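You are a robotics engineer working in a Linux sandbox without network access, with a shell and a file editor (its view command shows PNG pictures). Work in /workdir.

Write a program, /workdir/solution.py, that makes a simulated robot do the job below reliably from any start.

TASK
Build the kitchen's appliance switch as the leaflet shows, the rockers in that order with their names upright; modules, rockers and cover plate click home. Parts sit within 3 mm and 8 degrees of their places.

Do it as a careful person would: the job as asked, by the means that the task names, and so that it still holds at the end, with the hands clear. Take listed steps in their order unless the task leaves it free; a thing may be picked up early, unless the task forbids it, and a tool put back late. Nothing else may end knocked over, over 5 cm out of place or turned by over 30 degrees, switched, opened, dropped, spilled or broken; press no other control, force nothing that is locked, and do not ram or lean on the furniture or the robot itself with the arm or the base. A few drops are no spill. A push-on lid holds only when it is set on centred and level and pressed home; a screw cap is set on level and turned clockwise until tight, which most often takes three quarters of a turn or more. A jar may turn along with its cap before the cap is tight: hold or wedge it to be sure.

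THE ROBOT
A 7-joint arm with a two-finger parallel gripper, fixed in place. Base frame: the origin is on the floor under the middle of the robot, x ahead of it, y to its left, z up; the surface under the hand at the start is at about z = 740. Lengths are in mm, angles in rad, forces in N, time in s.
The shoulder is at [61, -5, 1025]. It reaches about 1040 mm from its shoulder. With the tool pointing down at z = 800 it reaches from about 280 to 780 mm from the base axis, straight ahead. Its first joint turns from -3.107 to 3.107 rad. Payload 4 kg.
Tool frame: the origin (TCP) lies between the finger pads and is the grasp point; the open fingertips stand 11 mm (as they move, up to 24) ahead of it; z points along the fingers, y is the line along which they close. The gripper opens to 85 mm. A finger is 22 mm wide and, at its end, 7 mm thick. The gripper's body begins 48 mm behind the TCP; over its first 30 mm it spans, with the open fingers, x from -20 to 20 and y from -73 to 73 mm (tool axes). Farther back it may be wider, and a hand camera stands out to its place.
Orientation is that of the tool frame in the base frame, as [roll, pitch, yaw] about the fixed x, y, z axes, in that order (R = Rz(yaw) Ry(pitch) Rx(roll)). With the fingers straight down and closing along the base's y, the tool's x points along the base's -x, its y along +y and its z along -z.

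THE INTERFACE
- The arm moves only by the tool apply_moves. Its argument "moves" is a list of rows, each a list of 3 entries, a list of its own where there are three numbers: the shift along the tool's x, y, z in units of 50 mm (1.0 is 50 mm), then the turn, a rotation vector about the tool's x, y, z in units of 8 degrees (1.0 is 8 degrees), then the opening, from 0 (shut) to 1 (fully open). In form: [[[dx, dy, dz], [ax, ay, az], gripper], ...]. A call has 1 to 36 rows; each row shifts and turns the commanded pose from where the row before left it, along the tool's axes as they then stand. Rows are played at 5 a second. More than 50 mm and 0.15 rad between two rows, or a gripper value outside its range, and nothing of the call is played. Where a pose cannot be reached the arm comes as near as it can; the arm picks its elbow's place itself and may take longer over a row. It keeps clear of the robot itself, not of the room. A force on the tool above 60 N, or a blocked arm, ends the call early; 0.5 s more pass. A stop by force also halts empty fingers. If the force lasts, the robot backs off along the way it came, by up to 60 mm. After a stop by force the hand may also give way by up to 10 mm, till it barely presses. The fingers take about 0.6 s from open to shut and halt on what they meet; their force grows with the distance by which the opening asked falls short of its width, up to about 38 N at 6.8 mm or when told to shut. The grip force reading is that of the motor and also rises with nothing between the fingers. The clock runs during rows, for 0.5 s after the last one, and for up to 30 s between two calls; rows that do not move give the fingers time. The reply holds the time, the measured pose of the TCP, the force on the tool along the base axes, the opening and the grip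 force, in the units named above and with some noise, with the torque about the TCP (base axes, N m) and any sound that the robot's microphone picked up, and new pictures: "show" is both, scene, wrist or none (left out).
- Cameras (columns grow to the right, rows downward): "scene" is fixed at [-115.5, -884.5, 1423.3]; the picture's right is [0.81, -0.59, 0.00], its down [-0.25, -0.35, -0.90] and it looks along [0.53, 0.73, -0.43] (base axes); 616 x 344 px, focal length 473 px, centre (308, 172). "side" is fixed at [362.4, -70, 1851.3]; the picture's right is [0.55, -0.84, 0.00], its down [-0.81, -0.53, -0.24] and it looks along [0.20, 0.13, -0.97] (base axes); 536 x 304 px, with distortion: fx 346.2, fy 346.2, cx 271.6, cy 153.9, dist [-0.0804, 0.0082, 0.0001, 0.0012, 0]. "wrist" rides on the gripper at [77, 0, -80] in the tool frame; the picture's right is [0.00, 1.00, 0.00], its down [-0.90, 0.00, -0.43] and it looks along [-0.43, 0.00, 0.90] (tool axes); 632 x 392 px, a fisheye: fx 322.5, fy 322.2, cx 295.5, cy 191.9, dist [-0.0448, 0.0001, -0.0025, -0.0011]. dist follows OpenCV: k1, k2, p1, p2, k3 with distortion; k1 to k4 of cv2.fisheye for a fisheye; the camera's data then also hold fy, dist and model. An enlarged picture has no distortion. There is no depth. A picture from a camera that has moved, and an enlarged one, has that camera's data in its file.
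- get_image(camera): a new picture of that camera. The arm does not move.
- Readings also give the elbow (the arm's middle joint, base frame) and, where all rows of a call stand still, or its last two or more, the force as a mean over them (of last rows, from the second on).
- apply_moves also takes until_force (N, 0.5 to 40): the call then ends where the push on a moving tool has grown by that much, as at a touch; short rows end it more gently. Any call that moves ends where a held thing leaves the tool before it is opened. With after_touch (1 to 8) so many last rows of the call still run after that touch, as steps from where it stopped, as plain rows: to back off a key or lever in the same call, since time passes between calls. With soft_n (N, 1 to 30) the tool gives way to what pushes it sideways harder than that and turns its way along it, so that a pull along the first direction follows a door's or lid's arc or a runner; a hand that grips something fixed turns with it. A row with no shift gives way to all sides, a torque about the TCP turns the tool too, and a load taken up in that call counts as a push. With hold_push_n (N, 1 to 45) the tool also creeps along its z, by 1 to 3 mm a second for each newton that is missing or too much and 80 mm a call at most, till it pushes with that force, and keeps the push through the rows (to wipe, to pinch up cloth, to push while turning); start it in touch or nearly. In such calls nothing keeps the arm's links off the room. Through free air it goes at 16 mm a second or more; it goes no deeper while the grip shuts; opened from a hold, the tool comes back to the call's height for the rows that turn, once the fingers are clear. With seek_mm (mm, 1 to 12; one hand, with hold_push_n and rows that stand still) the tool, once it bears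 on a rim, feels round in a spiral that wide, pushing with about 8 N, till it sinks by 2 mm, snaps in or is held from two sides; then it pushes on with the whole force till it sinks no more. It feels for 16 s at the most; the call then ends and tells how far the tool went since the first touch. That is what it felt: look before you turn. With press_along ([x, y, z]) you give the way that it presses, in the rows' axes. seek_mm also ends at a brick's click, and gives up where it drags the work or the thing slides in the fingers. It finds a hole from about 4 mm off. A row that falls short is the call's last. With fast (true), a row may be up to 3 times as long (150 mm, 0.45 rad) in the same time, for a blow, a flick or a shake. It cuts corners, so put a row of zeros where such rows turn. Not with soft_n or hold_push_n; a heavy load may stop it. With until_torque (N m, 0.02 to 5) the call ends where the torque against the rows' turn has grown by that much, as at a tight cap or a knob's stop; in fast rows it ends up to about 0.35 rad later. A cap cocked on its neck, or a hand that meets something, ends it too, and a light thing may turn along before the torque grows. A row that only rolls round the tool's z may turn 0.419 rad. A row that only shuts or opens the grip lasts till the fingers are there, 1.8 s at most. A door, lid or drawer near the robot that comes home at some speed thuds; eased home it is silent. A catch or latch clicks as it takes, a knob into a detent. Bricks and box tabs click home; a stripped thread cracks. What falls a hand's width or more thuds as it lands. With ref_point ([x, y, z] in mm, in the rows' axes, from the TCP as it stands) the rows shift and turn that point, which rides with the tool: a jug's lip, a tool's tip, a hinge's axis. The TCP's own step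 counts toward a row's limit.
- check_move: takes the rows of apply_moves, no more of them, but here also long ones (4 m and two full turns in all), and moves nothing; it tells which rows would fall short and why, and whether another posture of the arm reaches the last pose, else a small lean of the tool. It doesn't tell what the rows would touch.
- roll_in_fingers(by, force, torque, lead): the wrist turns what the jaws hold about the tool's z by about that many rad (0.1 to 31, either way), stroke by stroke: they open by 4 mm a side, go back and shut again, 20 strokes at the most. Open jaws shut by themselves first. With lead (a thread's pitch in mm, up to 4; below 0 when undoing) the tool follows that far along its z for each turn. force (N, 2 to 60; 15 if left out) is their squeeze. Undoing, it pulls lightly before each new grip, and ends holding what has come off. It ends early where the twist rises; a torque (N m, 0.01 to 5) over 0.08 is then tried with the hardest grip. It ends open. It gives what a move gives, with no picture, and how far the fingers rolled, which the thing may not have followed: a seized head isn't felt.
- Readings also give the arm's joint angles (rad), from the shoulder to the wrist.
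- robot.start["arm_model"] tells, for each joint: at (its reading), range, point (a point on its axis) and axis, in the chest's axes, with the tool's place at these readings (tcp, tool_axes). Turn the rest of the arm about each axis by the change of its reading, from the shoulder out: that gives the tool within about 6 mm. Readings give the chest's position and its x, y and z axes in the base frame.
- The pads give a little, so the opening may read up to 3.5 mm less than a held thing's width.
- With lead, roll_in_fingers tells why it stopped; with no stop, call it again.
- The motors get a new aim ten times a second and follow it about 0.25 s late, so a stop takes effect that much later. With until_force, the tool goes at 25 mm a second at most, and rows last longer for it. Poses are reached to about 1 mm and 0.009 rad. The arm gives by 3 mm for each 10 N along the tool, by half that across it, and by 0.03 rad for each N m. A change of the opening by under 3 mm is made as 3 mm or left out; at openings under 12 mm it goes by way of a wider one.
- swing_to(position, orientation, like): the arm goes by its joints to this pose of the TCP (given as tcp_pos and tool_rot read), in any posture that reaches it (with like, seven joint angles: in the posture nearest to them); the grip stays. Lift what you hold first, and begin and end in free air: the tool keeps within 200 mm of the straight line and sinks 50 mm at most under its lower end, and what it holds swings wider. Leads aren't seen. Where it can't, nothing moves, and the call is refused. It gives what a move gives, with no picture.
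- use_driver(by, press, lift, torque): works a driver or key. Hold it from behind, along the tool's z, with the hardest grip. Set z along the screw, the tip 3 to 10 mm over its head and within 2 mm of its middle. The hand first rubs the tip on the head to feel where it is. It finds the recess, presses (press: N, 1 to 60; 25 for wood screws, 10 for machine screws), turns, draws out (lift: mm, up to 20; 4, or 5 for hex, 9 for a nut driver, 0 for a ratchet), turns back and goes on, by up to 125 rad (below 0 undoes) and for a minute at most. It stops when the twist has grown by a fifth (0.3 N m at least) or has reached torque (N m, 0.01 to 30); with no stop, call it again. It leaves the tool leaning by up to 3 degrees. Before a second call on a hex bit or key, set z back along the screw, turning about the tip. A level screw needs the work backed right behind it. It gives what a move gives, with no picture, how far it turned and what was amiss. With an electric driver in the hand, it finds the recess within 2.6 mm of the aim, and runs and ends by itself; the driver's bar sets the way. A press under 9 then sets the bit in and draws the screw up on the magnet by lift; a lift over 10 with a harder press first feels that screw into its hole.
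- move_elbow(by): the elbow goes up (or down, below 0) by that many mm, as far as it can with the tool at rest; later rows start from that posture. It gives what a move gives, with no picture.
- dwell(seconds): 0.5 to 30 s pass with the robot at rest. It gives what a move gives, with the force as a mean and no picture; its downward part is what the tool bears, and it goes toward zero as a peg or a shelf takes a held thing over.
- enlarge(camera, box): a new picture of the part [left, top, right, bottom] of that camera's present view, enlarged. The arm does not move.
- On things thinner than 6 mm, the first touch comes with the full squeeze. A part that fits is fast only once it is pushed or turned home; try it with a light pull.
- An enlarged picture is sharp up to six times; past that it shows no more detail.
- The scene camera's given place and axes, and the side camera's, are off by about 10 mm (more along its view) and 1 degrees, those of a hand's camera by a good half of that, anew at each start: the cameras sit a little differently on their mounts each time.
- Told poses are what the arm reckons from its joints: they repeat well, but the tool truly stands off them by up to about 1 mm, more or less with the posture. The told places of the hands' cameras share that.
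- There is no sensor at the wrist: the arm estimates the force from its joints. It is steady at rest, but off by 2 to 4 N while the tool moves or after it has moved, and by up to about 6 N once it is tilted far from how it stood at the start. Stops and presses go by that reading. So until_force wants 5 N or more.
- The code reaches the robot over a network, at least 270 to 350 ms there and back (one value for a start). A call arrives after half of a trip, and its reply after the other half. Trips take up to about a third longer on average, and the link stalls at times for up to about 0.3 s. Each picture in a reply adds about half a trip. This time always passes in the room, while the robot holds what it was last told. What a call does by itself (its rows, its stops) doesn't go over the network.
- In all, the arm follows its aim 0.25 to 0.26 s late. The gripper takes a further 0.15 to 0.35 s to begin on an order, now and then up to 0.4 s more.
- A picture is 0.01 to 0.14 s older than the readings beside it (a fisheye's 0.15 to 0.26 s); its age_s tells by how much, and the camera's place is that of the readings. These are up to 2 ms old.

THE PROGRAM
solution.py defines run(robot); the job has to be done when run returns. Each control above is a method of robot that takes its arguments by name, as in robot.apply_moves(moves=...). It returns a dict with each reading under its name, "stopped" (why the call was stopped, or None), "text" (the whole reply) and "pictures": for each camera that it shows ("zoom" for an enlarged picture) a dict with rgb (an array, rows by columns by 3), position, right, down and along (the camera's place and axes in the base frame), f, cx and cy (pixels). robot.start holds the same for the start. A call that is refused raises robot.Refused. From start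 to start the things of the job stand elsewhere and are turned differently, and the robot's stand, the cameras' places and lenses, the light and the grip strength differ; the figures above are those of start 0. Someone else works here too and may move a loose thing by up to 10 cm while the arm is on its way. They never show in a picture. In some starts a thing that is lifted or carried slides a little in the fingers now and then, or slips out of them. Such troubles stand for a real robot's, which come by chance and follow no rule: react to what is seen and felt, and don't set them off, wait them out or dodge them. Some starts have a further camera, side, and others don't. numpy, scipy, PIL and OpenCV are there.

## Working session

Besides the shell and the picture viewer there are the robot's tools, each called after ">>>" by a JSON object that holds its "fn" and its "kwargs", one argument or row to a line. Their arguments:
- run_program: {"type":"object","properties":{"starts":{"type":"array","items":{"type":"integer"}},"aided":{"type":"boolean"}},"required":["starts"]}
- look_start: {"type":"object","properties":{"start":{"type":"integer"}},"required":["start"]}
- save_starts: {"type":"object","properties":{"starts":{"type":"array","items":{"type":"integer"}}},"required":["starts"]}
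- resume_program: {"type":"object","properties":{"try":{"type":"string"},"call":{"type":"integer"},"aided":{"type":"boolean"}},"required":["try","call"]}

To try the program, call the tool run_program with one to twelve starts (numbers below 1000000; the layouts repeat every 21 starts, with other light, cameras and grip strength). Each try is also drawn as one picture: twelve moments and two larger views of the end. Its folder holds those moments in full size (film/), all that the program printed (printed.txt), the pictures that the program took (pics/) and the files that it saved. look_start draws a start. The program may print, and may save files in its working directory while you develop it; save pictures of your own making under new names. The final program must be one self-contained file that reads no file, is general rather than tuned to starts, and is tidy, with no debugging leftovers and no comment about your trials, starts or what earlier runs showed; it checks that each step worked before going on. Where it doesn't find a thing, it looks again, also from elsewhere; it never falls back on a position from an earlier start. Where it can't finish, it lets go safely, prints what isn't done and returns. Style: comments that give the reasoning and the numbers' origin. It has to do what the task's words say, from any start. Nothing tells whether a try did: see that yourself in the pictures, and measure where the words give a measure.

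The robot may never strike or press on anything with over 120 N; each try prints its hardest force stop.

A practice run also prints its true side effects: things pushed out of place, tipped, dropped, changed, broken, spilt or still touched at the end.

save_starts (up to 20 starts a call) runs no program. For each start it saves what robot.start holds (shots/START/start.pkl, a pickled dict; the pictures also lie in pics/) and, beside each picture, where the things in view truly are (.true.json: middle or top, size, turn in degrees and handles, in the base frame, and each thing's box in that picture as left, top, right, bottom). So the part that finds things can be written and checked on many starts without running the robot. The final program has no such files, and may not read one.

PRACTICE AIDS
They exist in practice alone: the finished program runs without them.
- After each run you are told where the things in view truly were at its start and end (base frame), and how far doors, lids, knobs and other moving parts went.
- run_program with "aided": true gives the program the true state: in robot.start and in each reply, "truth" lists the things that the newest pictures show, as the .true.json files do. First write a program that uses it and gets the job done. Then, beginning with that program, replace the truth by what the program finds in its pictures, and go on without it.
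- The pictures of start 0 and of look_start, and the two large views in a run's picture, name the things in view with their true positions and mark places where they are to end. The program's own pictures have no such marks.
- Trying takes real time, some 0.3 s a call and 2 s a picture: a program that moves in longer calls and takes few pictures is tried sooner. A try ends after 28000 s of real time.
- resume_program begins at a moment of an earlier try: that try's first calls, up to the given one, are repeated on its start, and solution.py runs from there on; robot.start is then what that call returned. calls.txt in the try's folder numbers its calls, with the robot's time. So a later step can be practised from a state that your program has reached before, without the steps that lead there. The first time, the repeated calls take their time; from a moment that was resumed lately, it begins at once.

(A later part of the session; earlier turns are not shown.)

```bash
cd /workdir; cat dev/src/50_bench.py
```

```text
# ---------------------------------------------------------------- the bench

PARTS = (FRAME, MODULE, ROCKER, COVER)
HUES = {"red": 0, "orange": 26, "yellow": 50, "green": 130, "blue": 218}    # in degrees
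CELL = 10
CELLS = np.stack(np.meshgrid(*2 * [np.arange(-1200, 1201, CELL)]), -1)      # a map of all within reach


def colour_gaps(rgb):
    """How far the hue of these colours is from each of the rockers' hues, in degrees."""
    hues = cv2.cvtColor(np.float32(rgb).reshape(1, -1, 3), cv2.COLOR_RGB2HSV)[0, :, :1]
    return np.abs(wrap((hues - list(HUES.values())) * DEG)) / DEG


def vividness(rgb):
    """A rocker's colour has 0.35 or more of it, and grey has hardly any."""
    return 1 - rgb.min(-1) / (rgb.max(-1) + 1)


def label(view, shape, place):
    """The name of a part that this view shows, or None: rockers are told apart by their colour."""
    if shape is not ROCKER:
        return shape.name
    colour = np.median(sample(view.rgb, view.project(carry(place, shape.middle + square(4, 1)))), 0)
    return list(HUES)[colour_gaps(colour).argmin()] + " rocker" if vividness(colour) > 0.2 else None


def apart(shape, a, b):
    """How far the shape's corners are from each other in two poses, on average."""
    return length(carry(a, shape.corners) - carry(b, shape.corners)).mean()


def grow(mask, pixels):
    return cv2.dilate(mask.astype(np.uint8), np.ones((2 * pixels + 1,) * 2, np.uint8)) > 0


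class Bench:
    """What the hand camera has found out about the bench and the things on it."""

    def __init__(self, robot, arm):
        self.robot, self.arm = robot, arm
        self.things = []
        self.held = self.hold = None    # the thing in the fingers, and its pose on the tool
        self.lacking = None         # the shape of a part that has got lost and need not lie flat
        self.level = 740.0          # the bench's top, roughly; a touch measures it later
        self.doubt = 8.0            # how far a height may be off, the camera's mount included
        self.mount = np.eye(4)      # the camera's true pose, from its told one
        self.bare = np.zeros(CELLS.shape[:2], bool)
        first = robot.start["pictures"]["wrist"]
        self.gains = white_balance(first)
        self.lens = View(first, self.gains, self.mount, arm.tool, arm.gap)
        self.seat = inverse(arm.tool) @ self.lens.told      # the camera's told pose on the tool

    def named(self, name):
        return [thing for thing in self.things if thing.name == name]

    def learn(self, thing):
        """Note a thing, in place of an earlier sighting of it."""
        self.things = [other for other in self.things if other.name != thing.name
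                       or (thing.shape is MODULE and length(other.middle - thing.middle) > 15)] + [thing]

    def forget(self, thing):
        self.things = [other for other in self.things if other is not thing]

    def resting(self, rest, point, yaw):
        return shift(point[0], point[1], self.level) @ turn(yaw * Z) @ rest

    # ---- room to move

    def room(self, gap, part=None, hold=None):
        """A function that tells how far the hand, or else the arm's links, stay from everything.

        The part is no obstacle; with a hold, it rides on the tool.
        """
        spheres = hand_spheres(gap)
        if hold is not None:
            spheres = np.vstack([spheres, np.insert(carry(hold, part.shape.points[::5]), 3, 0, 1)])

        def measure(tools, skeletons):
            if tools is None:
                centres, radii = Chain.spheres(skeletons), 60     # links of 46 mm radius, and a margin
            else:
                centres = spheres[:, :3] @ tools[:, :3, :3].transpose(0, 2, 1) + tools[:, None, :3, 3]
                radii = spheres[:, 3]
            # A hand that nears the top does so on purpose, so the top needs no margin for the fingers.
            gaps = [centres[..., 2] - self.level + 2]
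            if tools is not None and not self.named("leaflet"):
                gaps[0] = gaps[0] - 300         # until it is found, the leaflet may stand anywhere
            gaps += [thing.distance(centres) - (4 if thing.shape is LEAFLET else 0)
                     for thing in self.things if thing is not part]
            return (np.min(gaps, 0) - radii).min(1)
        return measure

    def possible(self, tools, room, margin=1.5, slack=0.0):
        """For each of these tool poses: whether the arm reaches it and nothing is in the way."""
        good = room(tools, None) > margin
        if good.any():
            _, skeletons, met = self.arm.chain.solve(tools[good], slack)
            good[good] = met & (room(None, skeletons) > 0)
        return good

    def free_map(self, part):
        """For each cell: how far it is from the bench's edge and from all but this part."""
        free = self.bare.copy()
        points = np.insert(CELLS[free], 2, self.level + 5, 1)
        free[free] = np.min([thing.distance(points) for thing in self.things if thing is not part], 0) > 0
        return np.float32(CELL * ndimage.distance_transform_edt(free))

    # ---- looking

    def view(self, picture):
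        view = View(picture, self.gains, self.mount, self.arm.tool, self.arm.gap)
        # A picture's pose is a newer reading of the tool's than the last move's.
        self.arm.tool = view.told @ inverse(self.seat)
        if self.held:
            self.held.place = self.arm.tool @ self.hold
        return view

    def zoom(self, points, subject=None):
        """An enlarged picture round these points; what is near and not under the subject may hide it."""
        self.lens.camera = self.arm.tool @ self.seat @ self.mount
        pixels = self.lens.project(points)
        # Enlarging sharpens up to six times.
        half = np.clip(0.5 * np.ptp(pixels, axis=0).max() + 10, self.lens.size[0] / 12, self.lens.size[1] / 2 - 1)
        centre = np.clip((pixels.min(0) + pixels.max(0)) / 2, half, self.lens.size - half - 1)
        reply = self.robot.enlarge(camera="wrist", box=np.r_[centre - half, centre + half].astype(int).tolist())
        view = self.view(reply["pictures"]["zoom"])
        floor = np.vstack(subject.solids)[:, 2].min() + 3 if subject else self.level
        view.screens += [corners for thing in self.things if thing is not subject for corners in thing.solids
                         if corners[:, 2].max() > floor
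                         and length(thing.middle - view.eye) < length(points.mean(0) - view.eye) + 250]
        return view

    def scan(self, shapes=PARTS):
        """Take a picture, forget the parts that are gone, and take a close look at what is new."""
        view = self.view(self.robot.get_image(camera="wrist")["pictures"]["wrist"])
        ground = np.insert(CELLS, 2, self.level, -1).astype(float)
        green = view.holds(ground) & (sample(view.foreign, view.project(ground)) < -0.5)
        labels, count = ndimage.label(green)
        if count:
            self.bare |= labels == np.bincount(labels[green]).argmax()
        for thing in [thing for thing in self.things if thing.loose]:
            view.screens = view.fingers + [c for other in self.things if other is not thing for c in other.solids]
            points = carry(thing.place, thing.shape.points)
            if view.shows(points).mean() > 0.8 and np.mean(sample(view.foreign, view.project(points)) > 0) < 0.1:
                self.forget(thing)
        if self.bare.sum() > 100:
            self.examine(view, shapes)
        return view

    def examine(self, view, shapes):
        """Find the blots on the bench's top that no known thing explains, and recognise them."""
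        top = np.zeros(self.bare.shape, np.uint8)
        cv2.fillConvexPoly(top, cv2.convexHull(np.argwhere(self.bare.T).astype(np.int32)), 1)
        # Parts are 8 to 40 mm high, so their outlines lie about 10 mm over the top.
        ground = view.ground(view.pixels, self.level + 10)
        on_top = sample(cv2.erode(top, None), (ground[..., :2] - CELLS[0, 0]) / CELL) > 0
        unseen = ~(on_top & view.holds(ground)) | grow(view.paint(view.fingers), 2 + int(self.doubt))
        new = ndimage.binary_closing(view.foreign > 0, iterations=2) & ~unseen
        for _ in range(20):
            known = grow(view.paint([corners for thing in self.things for corners in thing.solids]), 4)
            blots = ndimage.binary_opening(new & ~known)
            labels, _ = ndimage.label(blots)
            # What is cut off by the fingers or the bench's edge is left for another view.
            blots &= ~np.isin(labels, labels[grow(unseen, 1)])
            if not blots.any():
                return
            blot = labels == np.bincount(labels[blots]).argmax()
            centre, sides, _ = cv2.minAreaRect(np.float32(ground[blot][:, :2]))
            fitting = [shape for shape in shapes if 0.55 < max(sides) / (2 * shape.radius) < 1.5 and min(sides) > 12]
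            thing = self.recognise(fitting, centre) if fitting else None
            if thing is None and MODULE in shapes and 45 < max(sides) < 260 and min(sides) > 20:
                # Small parts that lie close together make one blot; begin with its thickest spot.
                thickest = ground.reshape(-1, 3)[ndimage.distance_transform_edt(blot).argmax()]
                thing = self.recognise((MODULE, ROCKER), thickest)
            if thing is None:
                new &= ~blot
            else:
                new &= ~grow(view.paint(thing.solids), 4)
                self.learn(thing)

    def recognise(self, shapes, point):
        """The thing of one of these shapes that lies near this point, in whatever way, or None."""
        radius = max(shape.radius for shape in shapes)
        view = self.zoom(np.r_[point[:2], self.level + 10] + ring(radius, radius, 0) * 1.1)
        found = []
        for shape in shapes:
            step = shape.step
            yaws = np.arange(0, 2 * np.pi, 1.5 * step / shape.radius)
            places = [self.resting(rest, point, yaw) for rest in shape.rests for yaw in yaws]
            for guess in distinct(view.search(shape, places, square(5 * step, step), step, True), 10, 0.3):
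                place, share, _ = view.fit(shape, guess, flat_spread(self.doubt), reach=1.5 * step)
                found.append((share + view.contrast(shape, place)[0] + view.favour(shape, place), share, shape, place))
        score, share, shape, place = max(found, key=lambda entry: entry[0])
        if self.lacking in shapes and share < 0.75:
            part = self.tilted(view, self.lacking, np.r_[point[:2], self.level + 15], max(0.58, share + 0.08))
            if part:
                return part
        name = label(view, shape, place)
        if not name or score < 1.0 or share < 0.58 or view.shows(carry(place, shape.points)).mean() < 0.7:
            return None
        return Thing(shape, place, name)

    def tilted(self, view, shape, point, least):
        """The part of this shape that lies near the point at any tilt, if more than `least` of its edges fit."""
        place, share = view.search_all_round(shape, point)
        points, name = carry(place, shape.points), label(view, shape, place)
        if (not name or share < least or view.contrast(shape, place)[0] < 0.3 or view.shows(points).mean() < 0.7
                or points[:, 2].min() < self.level - 10):
            return None
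        return Thing(shape, place, name, fallen=True)

    def find_fallen(self, shape, earlier, now):
        """Look for a part of this shape where two views from one pose differ."""
        height = self.level + 40        # half way up what has been built
        changes = now.changes(earlier, height)
        blots = ndimage.binary_opening(ndimage.binary_closing(changes > 0, iterations=4), iterations=3)
        others = [corners for thing in self.things if thing.loose for corners in thing.solids]
        labels, _ = ndimage.label(blots & ~grow(now.paint(now.fingers + others), 4))
        sizes = np.bincount(labels.ravel())[1:]
        for index in np.argsort(-sizes)[:3]:
            centre, sides, _ = cv2.minAreaRect(np.float32(now.ground(now.pixels[labels == index + 1], height)[:, :2]))
            if max(sides) > 0.6 * shape.radius:
                point = np.r_[centre, height]
                view = self.zoom(point + ring(shape.radius, shape.radius, 0) * 1.5)
                view.screens, view.foreign = view.fingers, view.borrow(now, changes, height)
                part = self.tilted(view, shape, point, 0.55)
                if part:
                    return self.learn(part)

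    def close_view(self, thing, margin, instead=None):
        corners = carry(thing.place, thing.shape.corners)
        return self.zoom(corners + unit(corners - thing.middle) * margin, instead or thing)

    def track(self, thing, spread=None, axes=np.eye(3), reach=8.0, angle=0.2, instead=None):
        """Measure anew a thing that may have slid and turned in the plane of the first two axes.

        Gives the view that showed it, or None.
        """
        shape, middle = thing.shape, thing.middle
        view = self.close_view(thing, reach + 2, instead)
        lying, spread = spread is None, spread or (ANY_WAY if thing.fallen else flat_spread(self.doubt))
        fits = []
        for step in min(shape.step, reach / 2) * np.array([1, 0.5]):
            angles = np.linspace(-angle, angle, 2 * int(angle * shape.radius / step / 1.5) + 3)
            places = [shift(middle) @ turn(axes[:, 2] * a) @ shift(-middle) @ thing.place for a in angles]
            found = view.search(shape, places, square(reach, step, axes[:, 0], axes[:, 1]), step, False)
            guesses = [place for _, place in (found[:8] if fits else found[:4] + [(0, thing.place)])]
            fits += [view.fit(shape, guess, spread, axes, 1.5 * step) for guess in guesses]
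            # A point on an edge speaks for a pose and one off all edges against it; a far pose needs more proof.
            merits = [(share - 0.4) * count - 0.7 * apart(shape, place, thing.place) for place, share, count in fits]
            place, share, _ = fits[np.argmax(merits)]
            if share > 0.7:     # otherwise the search is made again, twice as finely
                break
        if shape is FRAME and lying:
            place, share = view.either_face(place, spread)
        if share < 0.55:        # a right fit has 0.7 or more of its points on edges, a wrong one about 0.35
            return None
        thing.place = place
        return view

    def calibrate(self, sightings, level=None):
        """Find the camera's true mount from (told camera pose, box in camera) pairs: the box stands still.

        The box's height and the camera's height on the tool trade against each other
        unless a touch has given the bench's level.
        """
        box = self.named("box")[0]

        def placed(x):
            return self.resting(BOX.rests[0] @ shift(0, 0, x[8]), x[6:8], x[9])

        def misfit(x):
            # The mount is off by about 6 mm and 0.6 degrees, a told pose by under 1 mm.
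            terms = [x[:6] / np.repeat([6, 0.01], 3), [(self.level + x[8] - (level or self.level)) / (0.1 if level else 8)]]
            for told, seen in sightings:
                spread = np.repeat([0.3 + length(seen[:3, 3]) / 1000, 0.002], 3)
                terms.append(difference(placed(x), told @ nudge(x[:6]) @ seen) / spread)
            return np.concatenate(terms)

        x = least_squares(misfit, np.r_[np.zeros(6), box.middle[:2], 0, heading(box.place[:, 0])],
                          loss="soft_l1", x_scale="jac").x
        box.place, self.mount = placed(x), nudge(x[:6])
        self.level += x[8]

    def find_leaflet(self, view):
        """Look for the sheet's lower edge: paper above it, bench before it and at its ends.

        It faces the reader, as the board's arrow does, and may stand anywhere round the box.
        """
        box = self.named("box")[0]
        view.screens = view.fingers + box.solids
        across = np.linspace(-195, 195, 14)
        paper = carry(SHEET, [[x, y, 0] for x in across for y in (20, 70)])
        front = np.array([[x, -14, 0] for x in across])
        ends = [np.array([[x * side, y, 0] for x in (226, 240) for y in (30, 60)]) for side in (-1, 1)]
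        offsets, best, guess = square(480, 12), 0, None
        for yaw in heading(box.place[:, 0]) + np.arange(-24, 25, 3) * DEG:
            place = self.resting(np.eye(4), box.middle, yaw)

            def foreign(points):
                return sample(view.clear_foreign, view.project(carry(place, points) + offsets[:, None])).mean(1)

            # From aside the sheet hides the bench at its far end; there, look past its edge.
            signs = [foreign(paper), -foreign(front)] + [-np.minimum(foreign(end), foreign(carry(SHEET, end)))
                                                         for end in ends]
            scores = np.min(signs, 0) + np.mean(signs, 0)
            if scores.max() > best:
                best, guess = scores.max(), shift(offsets[scores.argmax()]) @ place
        guesses = [self.resting(np.eye(4), old.place[:, 3], heading(old.place[:, 0])) for old in self.named("leaflet")]
        guesses += [guess] if best > 1.2 else []
        # The printed borders run 5 mm inside the sheet's edges, so begin from either side of them.
        fits = [view.fit(LEAFLET, guess @ shift(offset), flat_spread(self.doubt, 0.003), reach=14)
                for guess in guesses for offset in square(12, 12)]
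        if fits:
            place, share, count = max(fits, key=lambda fit: (fit[1] - 0.5) * fit[2])
            if share > 0.75 and count > 55:
                self.learn(Thing(LEAFLET, place))

    def read_order(self):
        """The rockers' colours from left to right in the leaflet's view from above, or None."""
        page = self.named("leaflet")[0].place @ SHEET
        row = PANEL + np.outer(np.arange(-2, 3), [PANEL_PITCH, 0, 0])
        view = self.zoom(carry(page, PANEL + ring(90, 60, 0)), self.named("leaflet")[0])
        if not view.shows(carry(page, row)).all():
            return None
        patches = row[:, None] + square(0.25 * PANEL_PITCH, 0.25 * PANEL_PITCH)
        best, order = 0, None
        for offset in square(14, 1):
            colours = sample(view.rgb, view.project(carry(page, patches + offset)))
            likeness = np.exp(-(colour_gaps(colours).reshape(5, -1, 5) / 20) ** 2)
            match = (vividness(colours)[..., None] * likeness).mean(1)
            places, hues = linear_sum_assignment(-match)
            if match[places, hues].min() > best:
                best, order = match[places, hues].min(), [list(HUES)[hue] for hue in hues]
        return order if best > 0.15 else None
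```

```bash
cd /workdir; cat dev/src/60_grasp.py; sed -n 1,260p dev/src/70_job.py
```

```text
# ---------------------------------------------------------------- grasps

HOVER = 60.0        # over a grasp: clear of all parts, and the camera sees the part between the fingers
END_GRIP = 60.0     # from a long part's middle; the 28 mm beyond it can swing through under the gripper's body
TIP_GAP = 1.5       # under the fingertips, for the arm's error of about 1 mm
# More than 62 degrees of lean would bring the gripper's body down on the bench.
LEANS = DEG * np.r_[0, np.outer([10, 18, 26, 35, 45, 50, 55, 58, 62], [1, -1]).ravel()]
SKEWS = DEG * np.outer([9, 18, 27, 36, 41, 45], [1, -1]).ravel()
PAD = np.array([[x, 0, -back] for x in range(-10, 11, 2) for back in range(1, 30, 2)], float)   # 4 mm2 each


class Grasp:
    """A way to take a part: the tool's pose in the part's axes, and the gaps shut and open.

    A skewed grasp meets the part's corners. That is firm enough to carry it,
    but it may or may not turn straight as the fingers close.
    """

    def __init__(self, tool, width, opening, skew, cost):
        self.tool, self.width, self.opening, self.skew, self.cost = tool, width, opening, skew, cost


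def tip_corners(tool, width):
    return carry(tool, ring(11, width / 2 + 7, fingertip(width)))


def grasps(shape, up, later_up, leans=LEANS, skews=(0,), floor=None):
    """The grasps that keep the fingers over the bench while `up`, and then `later_up`, points upward.

    With a floor, the fingertips keep over that height in the part instead.
    """
    if shape.long and up @ later_up < -0.9:
        return overturning_grasps(shape, up)
    found = []
    for rank, (middle, axis, width, half) in enumerate(shape.grips):
        if max(abs(axis @ up), abs(axis @ later_up)) > 0.15:
            continue
        level = unit(np.cross(up, axis))
        pad = PAD + fingertip(width) * Z
        for lean, side in itertools.product(leans, (1, -1)):
            along = np.cos(lean) * np.cross(level, axis) + np.sin(lean) * level
            if along @ later_up > -np.cos(64 * DEG):
                continue
            tool = pose(np.c_[np.cross(side * axis, along), side * axis, along],
                        middle - (fingertip(width) - 7) * along)

            def lifted(tool, way):
                ground = (shape.corners @ way).min() if floor is None else floor
                return shift(way * max(0, ground + TIP_GAP - (tip_corners(tool, width) @ way).min())) @ tool

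            # Of a leaning pad only a corner meets a flat part; bring that corner to the grip's middle.
            tool = lifted(tool, up)
            points = carry(tool, pad) - middle
            low = np.abs(points @ up) < np.abs(up) @ half
            if not low.any():
                continue
            tool = lifted(shift(-level * (points[low] @ level).mean()) @ tool, later_up)
            area = 4 * (np.abs(carry(tool, pad) - middle) <= np.add(half, axis)).all(1).sum()
            if area < 28:
                continue
            cost = np.arccos(min(-along @ up, -along @ later_up, 1)) + 0.4 * rank + 30 / area
            for skew in skews:
                skewed = shift(middle) @ turn(skew * up) @ shift(-np.array(middle)) @ tool
                span, across, points = width, skewed[:3, 1], shape.points - middle
                if skew:
                    between = points[np.abs(points @ np.cross(up, across)) < 14] @ across
                    span, skewed = np.ptp(between), shift(across * (between.max() + between.min()) / 2) @ skewed
                # The narrower opening is for a part that lies close to another.
                found += [Grasp(skewed, width, round(span + play), skew, cost + abs(skew) + extra)
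                          for play, extra in ((14, 0), (7, 0.3)) if span + play < 85]
    return found


def seating_grasps(shape):
    """From straight above and across the row, with the fingertips over the face that is seated."""
    return [grasp for grasp in grasps(shape, Z, Z, leans=(0,), floor=0) if abs(grasp.tool[1, 1]) > 0.9]


def overturning_grasps(shape, up):
    """For a long part on its back: across one end, with the hand leaning far out over that end."""
    found = [grasp for grasp in grasps(shape, up, up, DEG * np.array([55, -55])) if abs(grasp.tool[1, 1]) > 0.9]
    for grasp in found:
        grasp.tool = shift(-np.sign(grasp.tool[0, 2]) * END_GRIP * X) @ grasp.tool
    return found


def laying(shape, hold, up):
    """Tool poses in a held part's axes that set it down with this way up, from its first touch on.

    The hand cannot turn a long part all the way over. It sets it steeply on its far end instead,
    and comes down in an arc round that end while the part turns on between the pads.
    """
    tool = inverse(hold)
    lean = np.arccos(np.clip(-tool[:3, 2] @ up, -1, 1))
    if not shape.long or lean < 80 * DEG:
        return tool[None]
    outward = np.sign(tool[0, 3]) * X
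    end, pads = shape.corners[np.argmin(shape.corners @ (outward + up))], shape.middle + END_GRIP * outward
    # The hand keeps a lean of 50 degrees, with the camera under it; lower than 12 that would touch the bench.
    slants = [shift(end) @ turn(angle * np.cross(outward, up)) @ shift(-end)
              for angle in np.linspace(lean - 50 * DEG, 12 * DEG, 12)]
    return np.array([shift(carry(slant, pads) - carry(slants[0], pads)) @ slants[0] @ tool for slant in slants])


def column(tool):
    """Poses on the way down to this one."""
    return np.array([shift(0, 0, height) @ tool for height in (0, 10, 25, HOVER)])


# ---------------------------------------------------------------- the job

# How far over its seat a part first meets its guides. In them it stays up to
# 2.7 mm high until it is pressed; on top of them it would stay 5 mm high or more.
ENTRY = {FRAME: 7.5, MODULE: 27.0, ROCKER: 5.0, COVER: 11.0}
PROUD = 4.0
MODULE_SEAT, ROCKER_SEAT = 8.5, 16.5        # over the box's top
HALF_TURN = turn(np.pi * Z)
ALOFT = 400.0   # a swing by the joints may sink 50 mm and must clear the leaflet, 265 mm high
LIFT = 25.0     # of a part over the bench, before it is carried off
EMPTY = 8.0     # a gap under this holds nothing: no part is thinner than 12 mm where it is held


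class Job:
    def __init__(self, robot):
        self.robot, self.arm = robot, Arm(robot)
        self.bench, self.chain = Bench(robot, self.arm), self.arm.chain
        self.box = None         # with all that is mounted on it
        self.anchor = None      # the box's pose as calibrated; it is screwed to the bench
        self.seats = {}         # for a part's name, the poses on the box that it may end in
        self.grasp = self.origin = None     # how the held part was taken, and where it lay
        self.post = self.earlier = None     # a tool pose high over the box, and the view from it before this step
        self.tried = []         # grasps (tool poses) and parking places that were used for the present step

    # ---- getting about

    def travel(self, goal, opening=None):
        arm, bench = self.arm, self.bench
        room = bench.room(max(arm.gap, opening or 0), bench.held, bench.hold)
        path = arm.route(arm.joints, arm.aim, goal, room)
        if path is None:
            raise Trouble("there is no free way there")
        arm.follow(path, opening)
        arm.lift_elbow()

    def look_at(self, point, distance, twists=(0, 90, -90), gap=0):
        """Bring the camera this far from the point; whether it got there.

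        Shut fingers hide the least, open ones leave the middle of the picture free.
        """
        bearing, room = heading(point - self.chain.hub), self.bench.room(gap)
        for twist in twists:
            # With the camera outward, a lean of 25 degrees lets it look straight down.
            for lean in (25, 12, 40, 0, 55) if twist == 0 else (0, 12, 25, -12):
                tool = self.chain.from_polar([0, bearing, 0, 0, -lean * DEG, twist * DEG])[0]
                tool[:3, 3] += point - carry(tool @ self.bench.seat, [0, -0.05 * distance, distance])
                if self.bench.possible(tool[None], room, 20)[0]:
                    try:
                        self.travel(tool, gap)
                        return True
                    except Trouble:
                        continue
        return False

    def lookouts(self, near=None):
        """Go from one high view to the next, the nearest to that point first; each covers about 600 x 1200 mm."""
        fans = [[(680, 0), (680, 45), (680, -45)],
                [(r, side * b) for r, b in ((370, 20), (370, 70), (530, 25), (850, 22), (700, 80)) for side in (1, -1)]]
        for fan in fans:
            points = [self.chain.hub + [r * np.cos(b * DEG), r * np.sin(b * DEG), self.bench.level] for r, b in fan]
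            while points:
                here = self.arm.tool[:3, 3] if near is None else near
                point = points.pop(int(np.argmin(length(np.array(points) - here))))
                if self.look_at(point, 490):
                    yield

    # ---- getting to know the bench

    def find_box_and_leaflet(self):
        bench, views = self.bench, []
        self.arm.unwind(bench.level + ALOFT)
        for _ in self.lookouts(self.chain.hub + [680, 0, 0]):
            views.append(bench.scan([BOX]))
            if bench.named("box"):
                break
        else:
            raise Trouble("the box is nowhere to be seen")
        self.box = bench.named("box")[0]
        # Further views are taken only while none has shown the leaflet.
        further = (bench.scan([]) for x, y, twist in itertools.product((0, 150, -150), (170, 320), (0, 90, -90))
                   if self.look_at(carry(self.box.place, [x, y, -52]), 490, (twist,)))
        for view in itertools.chain(views, further):
            bench.find_leaflet(view)
            if bench.named("leaflet"):
                return
        raise Trouble("the leaflet is nowhere to be seen")

    def calibrate(self):
        """See the box from several sides to find the camera's mount, and touch it for its height."""
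        bench, sightings = self.bench, []
        twist = self.chain.twists(self.box.place[None] @ DOWN)[0] / DEG
        twists = sorted([twist, twist - np.copysign(180, twist)], key=lambda t: abs(t - self.arm.joints[6] / DEG))
        for distance, twist in ((270, twists[0]), (330, 0), (270, twists[1]), (300, 45), (300, -45)):
            if len(sightings) < 3 and self.look_at(self.box.middle, distance, (twist,)):
                seen = Thing(BOX, self.box.place)
                view = bench.track(seen, flat_spread(10, 0.03), reach=20, angle=0.06, instead=self.box)
                if view:
                    sightings.append((view.told, inverse(view.camera) @ seen.place))
        if len(sightings) < 3:
            raise Trouble("the box could not be measured")
        bench.calibrate(sightings)
        # With 45 mm between them, the fingertips come down on the box's two long walls.
        tool = self.over(self.box.place, 45)
        self.travel(shift(0, 0, 20) @ tool, 45)
        if not self.arm.feel(shift(0, 0, -15) @ tool, 6, 10):
            raise Trouble("the box is not where it was seen")
        level = carry(self.arm.tool, fingertip(self.arm.gap) * Z)[2] - BOX.rests[0][2, 3]
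        self.arm.rise(40)
        bench.calibrate(sightings, level)
        bench.doubt, self.anchor = 1.0, self.box.place

    def over(self, place, gap):
        """The handier tool pose that has the fingertips at this place, closing along its y."""
        tools = np.array([place @ side @ DOWN @ shift(0, 0, -fingertip(gap)) for side in (np.eye(4), HALF_TURN)])
        twists = self.chain.twists(tools)
        return tools[np.argmin(np.abs(twists - self.arm.joints[6]) + 9 * (np.abs(twists) > 2.5))]

    def read_leaflet(self):
        for distance, twist in itertools.product((400, 490), (0, 90, -90)):
            leaflet = self.bench.named("leaflet")[0]
            if self.look_at(carry(leaflet.place, [40, -40, 0]), distance, (twist,)):
                self.bench.find_leaflet(self.bench.scan([]))
                order = self.bench.read_order()
                if order:
                    return order
        raise Trouble("the leaflet could not be read")

    def loose(self, name):
        return [thing for thing in self.bench.named(name) if thing.loose]

    def survey(self, enough, near=None):
        """Look over the bench until `enough` holds."""
        for _ in self.lookouts(near):
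            self.bench.scan()
            if enough():
                return

    def overview(self):
        """See the box and what is round it, each time from the same pose."""
        if self.post is not None:
            self.travel(self.post, 85)
        elif self.look_at(self.anchor[:3, 3], 360, gap=85):
            self.post = self.arm.aim
        else:
            raise Trouble("the box cannot be seen from above")
        self.bench.scan()
        return self.bench.zoom(self.anchor[:3, 3] + ring(200, 200, 0))

    def search(self, name, shape, count):
        """Of this name there should be so many loose parts. One that is lacking may have fallen on the work."""
        near, bench = self.arm.tool[:3, 3], self.bench
        bench.lacking = shape
        now = self.overview() if len(self.loose(name)) < count else None
        if len(self.loose(name)) < count:
            bench.find_fallen(shape, self.earlier, now)
        if not self.loose(name):
            self.survey(lambda: self.loose(name), near)
        bench.lacking = None
        # From afar the height of a fallen part is known to a few mm only.
        for part in self.loose(name):
            if part.fallen and self.look_at(part.middle, 130 + shape.radius, (90, -90, 0), 85):
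                if not bench.track(part, reach=12):
                    bench.forget(part)

    # ---- planning

    def repeats(self, poses, within):
        """How often each of these poses has been tried: what did not help once, seldom does a second time."""
        return sum((length(poses[:, :3, 3] - old[:3, 3]) < within) & (length(poses[:, :3, :3] - old[:3, :3]).max(1) < 0.1)
                   for old in self.tried)

    def takeable(self, part, candidates, slack=0.0):
        """Those grasps that can be made where the part lies, the best first."""
        found = []
        for opening in {grasp.opening for grasp in candidates}:
            group = [grasp for grasp in candidates if grasp.opening == opening]
            tools = np.array([column(part.place @ grasp.tool) for grasp in group])
            good = self.bench.possible(tools.reshape(-1, 4, 4), self.bench.room(opening), slack=slack)
            twists = np.abs(self.chain.twists(tools[:, 0]))
            costs = np.array([grasp.cost for grasp in group]) + 0.15 * twists + self.repeats(tools[:, 0], 8)
            found += [(cost, grasp) for grasp, fine, cost in zip(group, good.reshape(len(group), -1), costs) if fine.all()]
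        return [grasp for _, grasp in sorted(found, key=lambda entry: entry[0])]

    def seatings(self, part, slack=0.0):
        """The (grasp, seat) pairs that take an upright part straight to a seat, the best first."""
        if part.up[2] < 0.95:
            return []
        pairs = list(itertools.product(self.takeable(part, seating_grasps(part.shape), slack), self.seats[part.name]))
        if not pairs:
            return []
        picks = np.array([part.place @ grasp.tool for grasp, _ in pairs])
        twists = self.chain.twists(picks)
        hovers = np.array([self.anchor @ shift(0, 0, self.headroom(part, seat)) @ seat @ grasp.tool
                           for grasp, seat in pairs])
        good = self.bench.possible(hovers, self.bench.room(pairs[0][0].opening, part))
        turns = np.abs(self.chain.twists(hovers) - twists) + np.abs(twists - self.arm.joints[6])
        costs = np.array([grasp.cost for grasp, _ in pairs]) + 0.1 * turns + self.repeats(picks, 8)
        return [pairs[i] for i in np.argsort(costs) if good[i]]

    def headroom(self, part, seat):
        """How far over its seat a part is clear of all that is built so far."""
        return self.box.shape.corners[:, 2].max() - carry(seat, part.shape.corners)[:, 2].min() + 12

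    def ready(self, part, place):
        """Whether a part that lay at this place could be taken to its seat, or else be stood up."""
        place, part.place = part.place, place
        spare = -SLACK / 2      # it will not come to lie at exactly this place
        result = (self.seatings(part, spare) if part.up[2] > 0.95
                  else self.takeable(part, grasps(part.shape, part.up, Z), spare))
        part.place = place
        return bool(result)

    def parking(self, part, hold, opening, rest, joints, start):
        """A free place where a part so held can be set down in this rest, if possible ready for more; or None."""
        bench = self.bench
        free = bench.free_map(part)
        radii = length(CELLS - self.chain.hub[:2])
        spots = CELLS[::4, ::4][((free > 45) & (radii > 380) & (radii < 700))[::4, ::4]]
        if not len(spots):
            return None
        # Short ways are best, and at 520 mm out the hand can lean most ways.
        costs = (length(spots - part.middle[:2]) + length(spots - self.box.middle[:2])
                 + 2 * np.abs(length(spots - self.chain.hub[:2]) - 520)) / 500
        goals = np.array([bench.resting(rest, spot, yaw) for spot in spots for yaw in np.arange(0, 360, 20) * DEG])
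        outline = part.shape.points[::8] @ goals[:, :2, :3].transpose(0, 2, 1) + goals[:, None, :2, 3]
        space = sample(free, (outline - CELLS[0, 0]) / CELL).min(1)
        way = laying(part.shape, hold, rest[2, :3])
        tools = goals @ way[-1]
        costs = (np.repeat(costs, 18) + 0.3 * np.abs(self.chain.twists(tools) - joints[6])
                 - np.minimum(space, 70) / 50 + self.repeats(goals, 90))
        order = np.argsort(costs)[space[np.argsort(costs)] > 28]
        room, laden = bench.room(opening, part), bench.room(opening, part, hold)
        batches = (order[first:first + 60] for first in range(0, len(order), 60))
        candidates = (i for batch in batches for i in batch[bench.possible(tools[batch], room, 1)][:3])
        makeshift = None
        for i in itertools.islice(candidates, 24):
            ready = self.ready(part, goals[i])
            poses = np.vstack([goals[i] @ way, column(tools[i])])
            if ((ready or makeshift is None) and bench.possible(poses, room, 1).all()
                    and self.arm.route(joints, start, shift(0, 0, LIFT) @ poses[0], laden)):
                if ready:
                    return goals[i]
                makeshift = goals[i]
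        return makeshift

    def relocation(self, part):
        """A grasp and a rest that bring the part nearer to being seated: upright if that can be, or None."""
        arm, makeshift = self.arm, None
        rests = sorted(part.shape.rests, key=lambda rest: -round(rest[2, 2]) - 0.5 * (rest[2, :3] @ part.up))
        # A small part on its back is first laid on a side.
        options = [(rest, {}) for rest in rests if rest[2, 2] > (0.9 if part.up[2] > 0.95 or part.shape.long else -0.9)]
        # Failing that it is only moved: taken plainly, above the edge of the 12 mm board, or askew.
        board = (part.shape.corners @ part.rest[2, :3]).min() + 12
        options += [(part.rest, way) for way in ({}, {"floor": board}, {"skews": SKEWS})]
        # A tilted part is taken as if it lay on a sloping bench, on either of the sides that it lies between.
        ups = [rest[2, :3] for rest in rests if rest[2, :3] @ part.up > 0.5]
        for rest, way in options:
            candidates = [grasp for up in ups for grasp in grasps(part.shape, up, rest[2, :3], **way)]
            for grasp in self.takeable(part, candidates)[:6]:
                tool = part.place @ grasp.tool
```

```bash
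cd /workdir; sed -n 261,540p dev/src/70_job.py
```

```text
                if arm.route(arm.joints, arm.aim, shift(0, 0, HOVER) @ tool, self.bench.room(grasp.opening)):
                    lifted = shift(0, 0, LIFT) @ tool
                    joints = self.chain.solve(lifted[None])[0][0]
                    goal = self.parking(part, inverse(grasp.tool), grasp.opening, rest, joints, lifted)
                    if goal is not None and self.ready(part, goal):
                        return grasp, rest
                    if goal is not None:
                        makeshift = makeshift or (grasp, rest)
                        break
        return makeshift

    # ---- handling

    def take(self, part, grasp):
        arm, bench = self.arm, self.bench
        self.tried.append(part.place @ grasp.tool)
        self.travel(shift(0, 0, HOVER) @ part.place @ grasp.tool, grasp.opening)
        # Someone may have moved the part, or a neighbour, while the arm was on its way.
        bench.scan()
        view = bench.track(part) if part in bench.things else None
        if (not view or label(view, part.shape, part.place) != part.name
                or (part.up[2] > 0.95 and view.marked(part.shape, part.place) < 0)):
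            bench.forget(part)
            raise Trouble(f"the {part.name} is no longer where it was")
        tool = part.place @ grasp.tool
        if not bench.possible(column(tool), bench.room(grasp.opening), 0.5, SLACK).all():
            raise Trouble(f"the {part.name} must be taken another way")
        arm.follow(line(arm.aim, shift(0, 0, HOVER - 10) @ tool) + [shift(0, 0, HOVER - 15) @ tool])
        if arm.feel(tool) and arm.tool[2, 3] > tool[2, 3] + 2.5:
            raise Trouble(f"the fingers met something over the {part.name}")
        arm.grip(0)
        if not (EMPTY < arm.gap < grasp.opening - 3 if grasp.skew else abs(arm.gap - grasp.width + 0.5) < 3):
            arm.grip(grasp.opening)
            raise Trouble(f"the fingers did not close on the {part.name}")
        bench.held, bench.hold = part, inverse(grasp.tool)
        self.grasp, self.origin, part.fallen = grasp, part.place, False
        arm.rise(LIFT)

    def regard(self):
        """Measure how the part sits in the fingers, for it can slide and turn between the pads; whether it was seen."""
        arm, bench = self.arm, self.bench
        part = bench.held
        part.place = arm.tool @ bench.hold
        if arm.gap < EMPTY:
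            raise Trouble(f"the {part.name} slipped out")
        if self.grasp.skew or not bench.track(part, flat_spread(0.5, 0.015), arm.tool[:3, [2, 0, 1]], 7, 0.4):
            return False
        bench.hold = inverse(arm.tool) @ part.place
        return True

    def let_go(self, height):
        arm, bench = self.arm, self.bench
        bench.held.place = arm.tool @ bench.hold
        bench.held = bench.hold = None
        arm.grip(self.grasp.opening)
        arm.rise(height)

    def park(self, rest):
        """Set the held part down on a free spot, or else where it came from."""
        arm, bench = self.arm, self.bench
        part = bench.held
        self.regard()
        goal = self.parking(part, bench.hold, self.grasp.opening, rest, arm.joints, arm.aim)
        if goal is None:
            goal = self.origin
        self.tried.append(goal)
        self.travel(shift(0, 0, LIFT) @ goal @ laying(part.shape, bench.hold, goal[2, :3])[0])
        self.regard()
        touch, *arc = shift(0, 0, -2) @ goal @ laying(part.shape, bench.hold, goal[2, :3])
        arm.go(shift(0, 0, 14) @ touch)
        arm.feel(touch, 6, 15)
        if arc:
            arm.play(arc, until_force=20)
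        self.let_go(HOVER)
        part.place = goal
        # Which way a rocker's name reads shows only once it is upright, so then it is recognised afresh.
        unread = part.shape is ROCKER and goal[2, 2] > 0.95 > self.origin[2, 2]
        if unread or not bench.track(part, angle=0.2 + abs(self.grasp.skew)):
            bench.forget(part)
            bench.scan()

    def fetch(self, name, shape, count):
        """Take a part of this name from above, after setting it upright within reach; gives its seat."""
        for _ in range(6):
            self.search(name, shape, count)
            parts = sorted(self.loose(name), key=lambda part: (not part.fallen, -round(part.up[2]),
                                                               length(part.middle - self.box.middle)))
            if not parts:
                raise Trouble(f"no {name} can be found")
            # If none can be taken, another part that lies close to one is put aside.
            others = [other for part in parts for other in self.bench.things
                      if other.loose and other.name != name and other.distance(part.middle[None])[0] < part.shape.radius + 60]
            for part in parts + others:
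                pairs = self.seatings(part) if part.name == name else []
                if pairs:
                    self.take(part, pairs[0][0])
                    return pairs[0][1]
                plan = self.relocation(part)
                if plan:
                    self.take(part, plan[0])
                    self.park(plan[1])
                    break
            else:
                for part in parts:
                    self.bench.forget(part)
                raise Trouble(f"no {name} can be reached")
        raise Trouble(f"the {name} will not stand where it can be taken")

    def locate_box(self):
        """The arm stands up to 1 mm off its told pose; from here the box seems moved by that. Gives the view."""
        self.box.place = self.anchor
        view = self.bench.close_view(self.box, 2)
        place, share, _ = view.fit(self.box.shape, self.anchor, [1, 1, 0.5, 0.003, 0.003, 0.005], reach=2.5)
        if share > 0.5 and apart(BOX, place, self.anchor) < 3:
            self.box.place = place
        return view

    def set_in(self, seat):
        """Lower the held part onto its seat and let go."""
        arm, bench = self.arm, self.bench
        part = bench.held
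        headroom, entry = self.headroom(part, seat), ENTRY[part.shape]

        def tool(height):
            return shift(0, 0, height) @ self.box.place @ seat @ inverse(bench.hold)

        self.travel(tool(headroom))
        for _ in range(3):
            # Part and box are measured from one pose, so the errors of arm and camera cancel.
            if not self.regard():
                raise Trouble(f"the {part.name} cannot be made out in the fingers")
            # Fingertips that stand out under the part would land before it is in its guides.
            if tip_corners(inverse(bench.hold), arm.gap)[:, 2].min() < 1.5 - PROUD or bench.hold[2, 2] > -0.95:
                raise Trouble(f"the {part.name} has slid too far in the fingers")
            self.locate_box()
            arm.go(tool(headroom - 2))
            if not arm.feel(tool(entry + 6)):
                # Friction keeps the tool about 1 mm off its aim, the same way all through a descent.
                offset = nudge(difference(arm.tool, arm.aim) * [1, 1, 0, 0.5, 0.5, 0.5])
                above, below = tool(entry + 3) @ offset, tool(-3) @ offset
                arm.play(line(arm.aim, above, 3) + line(above, below, 3), until_force=8)
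            height = arm.tool[2, 3] - tool(0)[2, 3]
            if arm.gap > EMPTY and (arm.snapped or height < PROUD):
                return self.let_go(22)
            arm.rise(headroom - height)
        raise Trouble(f"the {part.name} does not go in")

    def press(self, part, seat):
        """Press the part with the fingertips, harder step by step, until it snaps."""
        arm = self.arm
        # On the cover the tips bear on the two rails beside its window.
        gap = 42 if part.shape is COVER else 0
        top = seat @ shift(0, 0, part.shape.corners[:, 2].max())
        tool = self.over(self.box.place @ top, gap)
        arm.follow(line(arm.aim, shift(0, 0, 10) @ tool), gap)
        arm.feel(shift(0, 0, -4) @ tool, 6, 10)

        def proud():
            return carry(arm.tool, fingertip(arm.gap) * Z)[2] - (self.anchor @ top)[2, 3]

        # Higher than this it is caught on something, and force would not help.
        if proud() < PROUD:
            for force in (18, 27, 36, 45):
                if not arm.snapped:
                    arm.play([arm.aim] * 8, hold_push_n=force)
            if not arm.snapped:
                # The reading may be 4 N too high; the arm gives by 3 mm for each further 10 N.
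                arm.play([shift(0, 0, -3) @ arm.aim] * 3)
        home = arm.snapped or abs(proud()) < 0.6
        arm.rise(70)
        if not home:
            raise Trouble(f"the {part.name} did not click home")

    def inspect(self, part):
        """The frame gives no click, so see that it lies flat on its pins."""
        self.arm.rise(35)
        self.locate_box()
        seat = part.place
        if not self.bench.track(part, flat_spread(3, 0.03), reach=5, angle=0.05) or apart(part.shape, part.place, seat) > 2:
            raise Trouble(f"the {part.name} does not lie on its pins")

    def mount(self, name, shape, count=1):
        """Bring one of so many parts of this name to its seat; whatever goes wrong, look and begin again."""
        self.tried, self.earlier = [], None
        for _ in range(12):
            try:
                self.earlier = self.earlier or self.overview()
                seat = self.fetch(name, shape, count)
                part, self.arm.snapped = self.bench.held, False
                self.set_in(seat)
                part.place = self.box.place @ seat
                if part.shape is FRAME:
                    self.inspect(part)
                elif not self.arm.snapped:
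                    self.press(part, seat)
                self.bench.forget(part)
                self.box.shape = self.box.shape.joined(part.shape, seat)
                return
            except Trouble as trouble:
                print(f"Trying again: {trouble}.")
                self.recover()
        raise Trouble(f"the {name} could not be mounted")

    def back_off(self):
        """Rise a little if the hand is low. Meanwhile fingers that have lost their part shut."""
        arm, bench = self.arm, self.bench
        arm.rise((30 if bench.held else HOVER) if arm.aim[2, 3] < bench.level + 160 else 0)
        if bench.held and arm.gap < EMPTY:
            bench.forget(bench.held)
            bench.lacking, bench.held, bench.hold = bench.held.shape, None, None

    def recover(self):
        """Get the fingers empty and the arm into a posture from which it can go on, and look round."""
        self.back_off()
        if self.bench.held:
            try:
                self.park(self.bench.held.rest)
            except Trouble:
                self.back_off()
                self.put_down()
        self.arm.unwind(self.bench.level + ALOFT)
        self.bench.scan()

    def put_down(self):
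        """The last resort: lower what is held until it bears on something, and let go."""
        arm = self.arm
        if self.bench.held:
            arm.feel(shift(0, 0, self.bench.level - arm.aim[2, 3]) @ arm.aim)
            self.bench.forget(self.bench.held)
            self.let_go(HOVER)

    def check(self, order):
        """Look at the finished switch; the names of the parts that are not as they should be."""
        if not any(self.look_at(self.box.middle, distance) for distance in (250, 350, 490)):
            return ["the last check"]
        view, wrong = self.locate_box(), []
        for name in [f"{colour} rocker" for colour in order]:
            seat = self.box.place @ self.seats[name][0]
            if label(view, ROCKER, seat) != name or view.marked(ROCKER, seat) < 0:
                wrong.append(name)
        place, share, _ = view.fit(COVER, self.box.place, flat_spread(1), reach=2)
        return wrong + ["cover"] * bool(share < 0.4 or apart(COVER, place, self.box.place) > 3)

    def build(self, undone):
        """Do the leaflet's steps in their order, and strike each from the list as it is done."""
        self.find_box_and_leaflet()
        self.calibrate()
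        order = self.read_leaflet()
        self.seats = {"frame": [np.eye(4), HALF_TURN], "cover": [np.eye(4), HALF_TURN],
                      "module": [shift(0, 0, MODULE_SEAT)],
                      **{f"{colour} rocker": [shift(x, 0, ROCKER_SEAT)] for x, colour in zip(WINDOWS, order)}}
        self.survey(lambda: sum(thing.loose for thing in self.bench.things) >= 12)
        self.mount("frame", FRAME)
        undone.remove("frame")
        for done, x in enumerate(WINDOWS):
            self.seats["module"] = [shift(x, 0, MODULE_SEAT) @ side for side in (np.eye(4), HALF_TURN)]
            self.mount("module", MODULE, 5 - done)
        undone.remove("modules")
        for colour in order:
            self.mount(f"{colour} rocker", ROCKER)
        undone.remove("rockers")
        self.mount("cover", COVER)
        undone[:] = self.check(order)


def run(robot):
    job, undone = Job(robot), ["frame", "modules", "rockers", "cover"]
    try:
        job.build(undone)
    except Trouble as trouble:
        print(f"Giving up: {trouble}.")
        with suppress(Trouble):
            job.put_down()
            job.arm.rise(HOVER)
    print(f"Not done: {', '.join(undone)}." if undone else "The switch is built.")
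```

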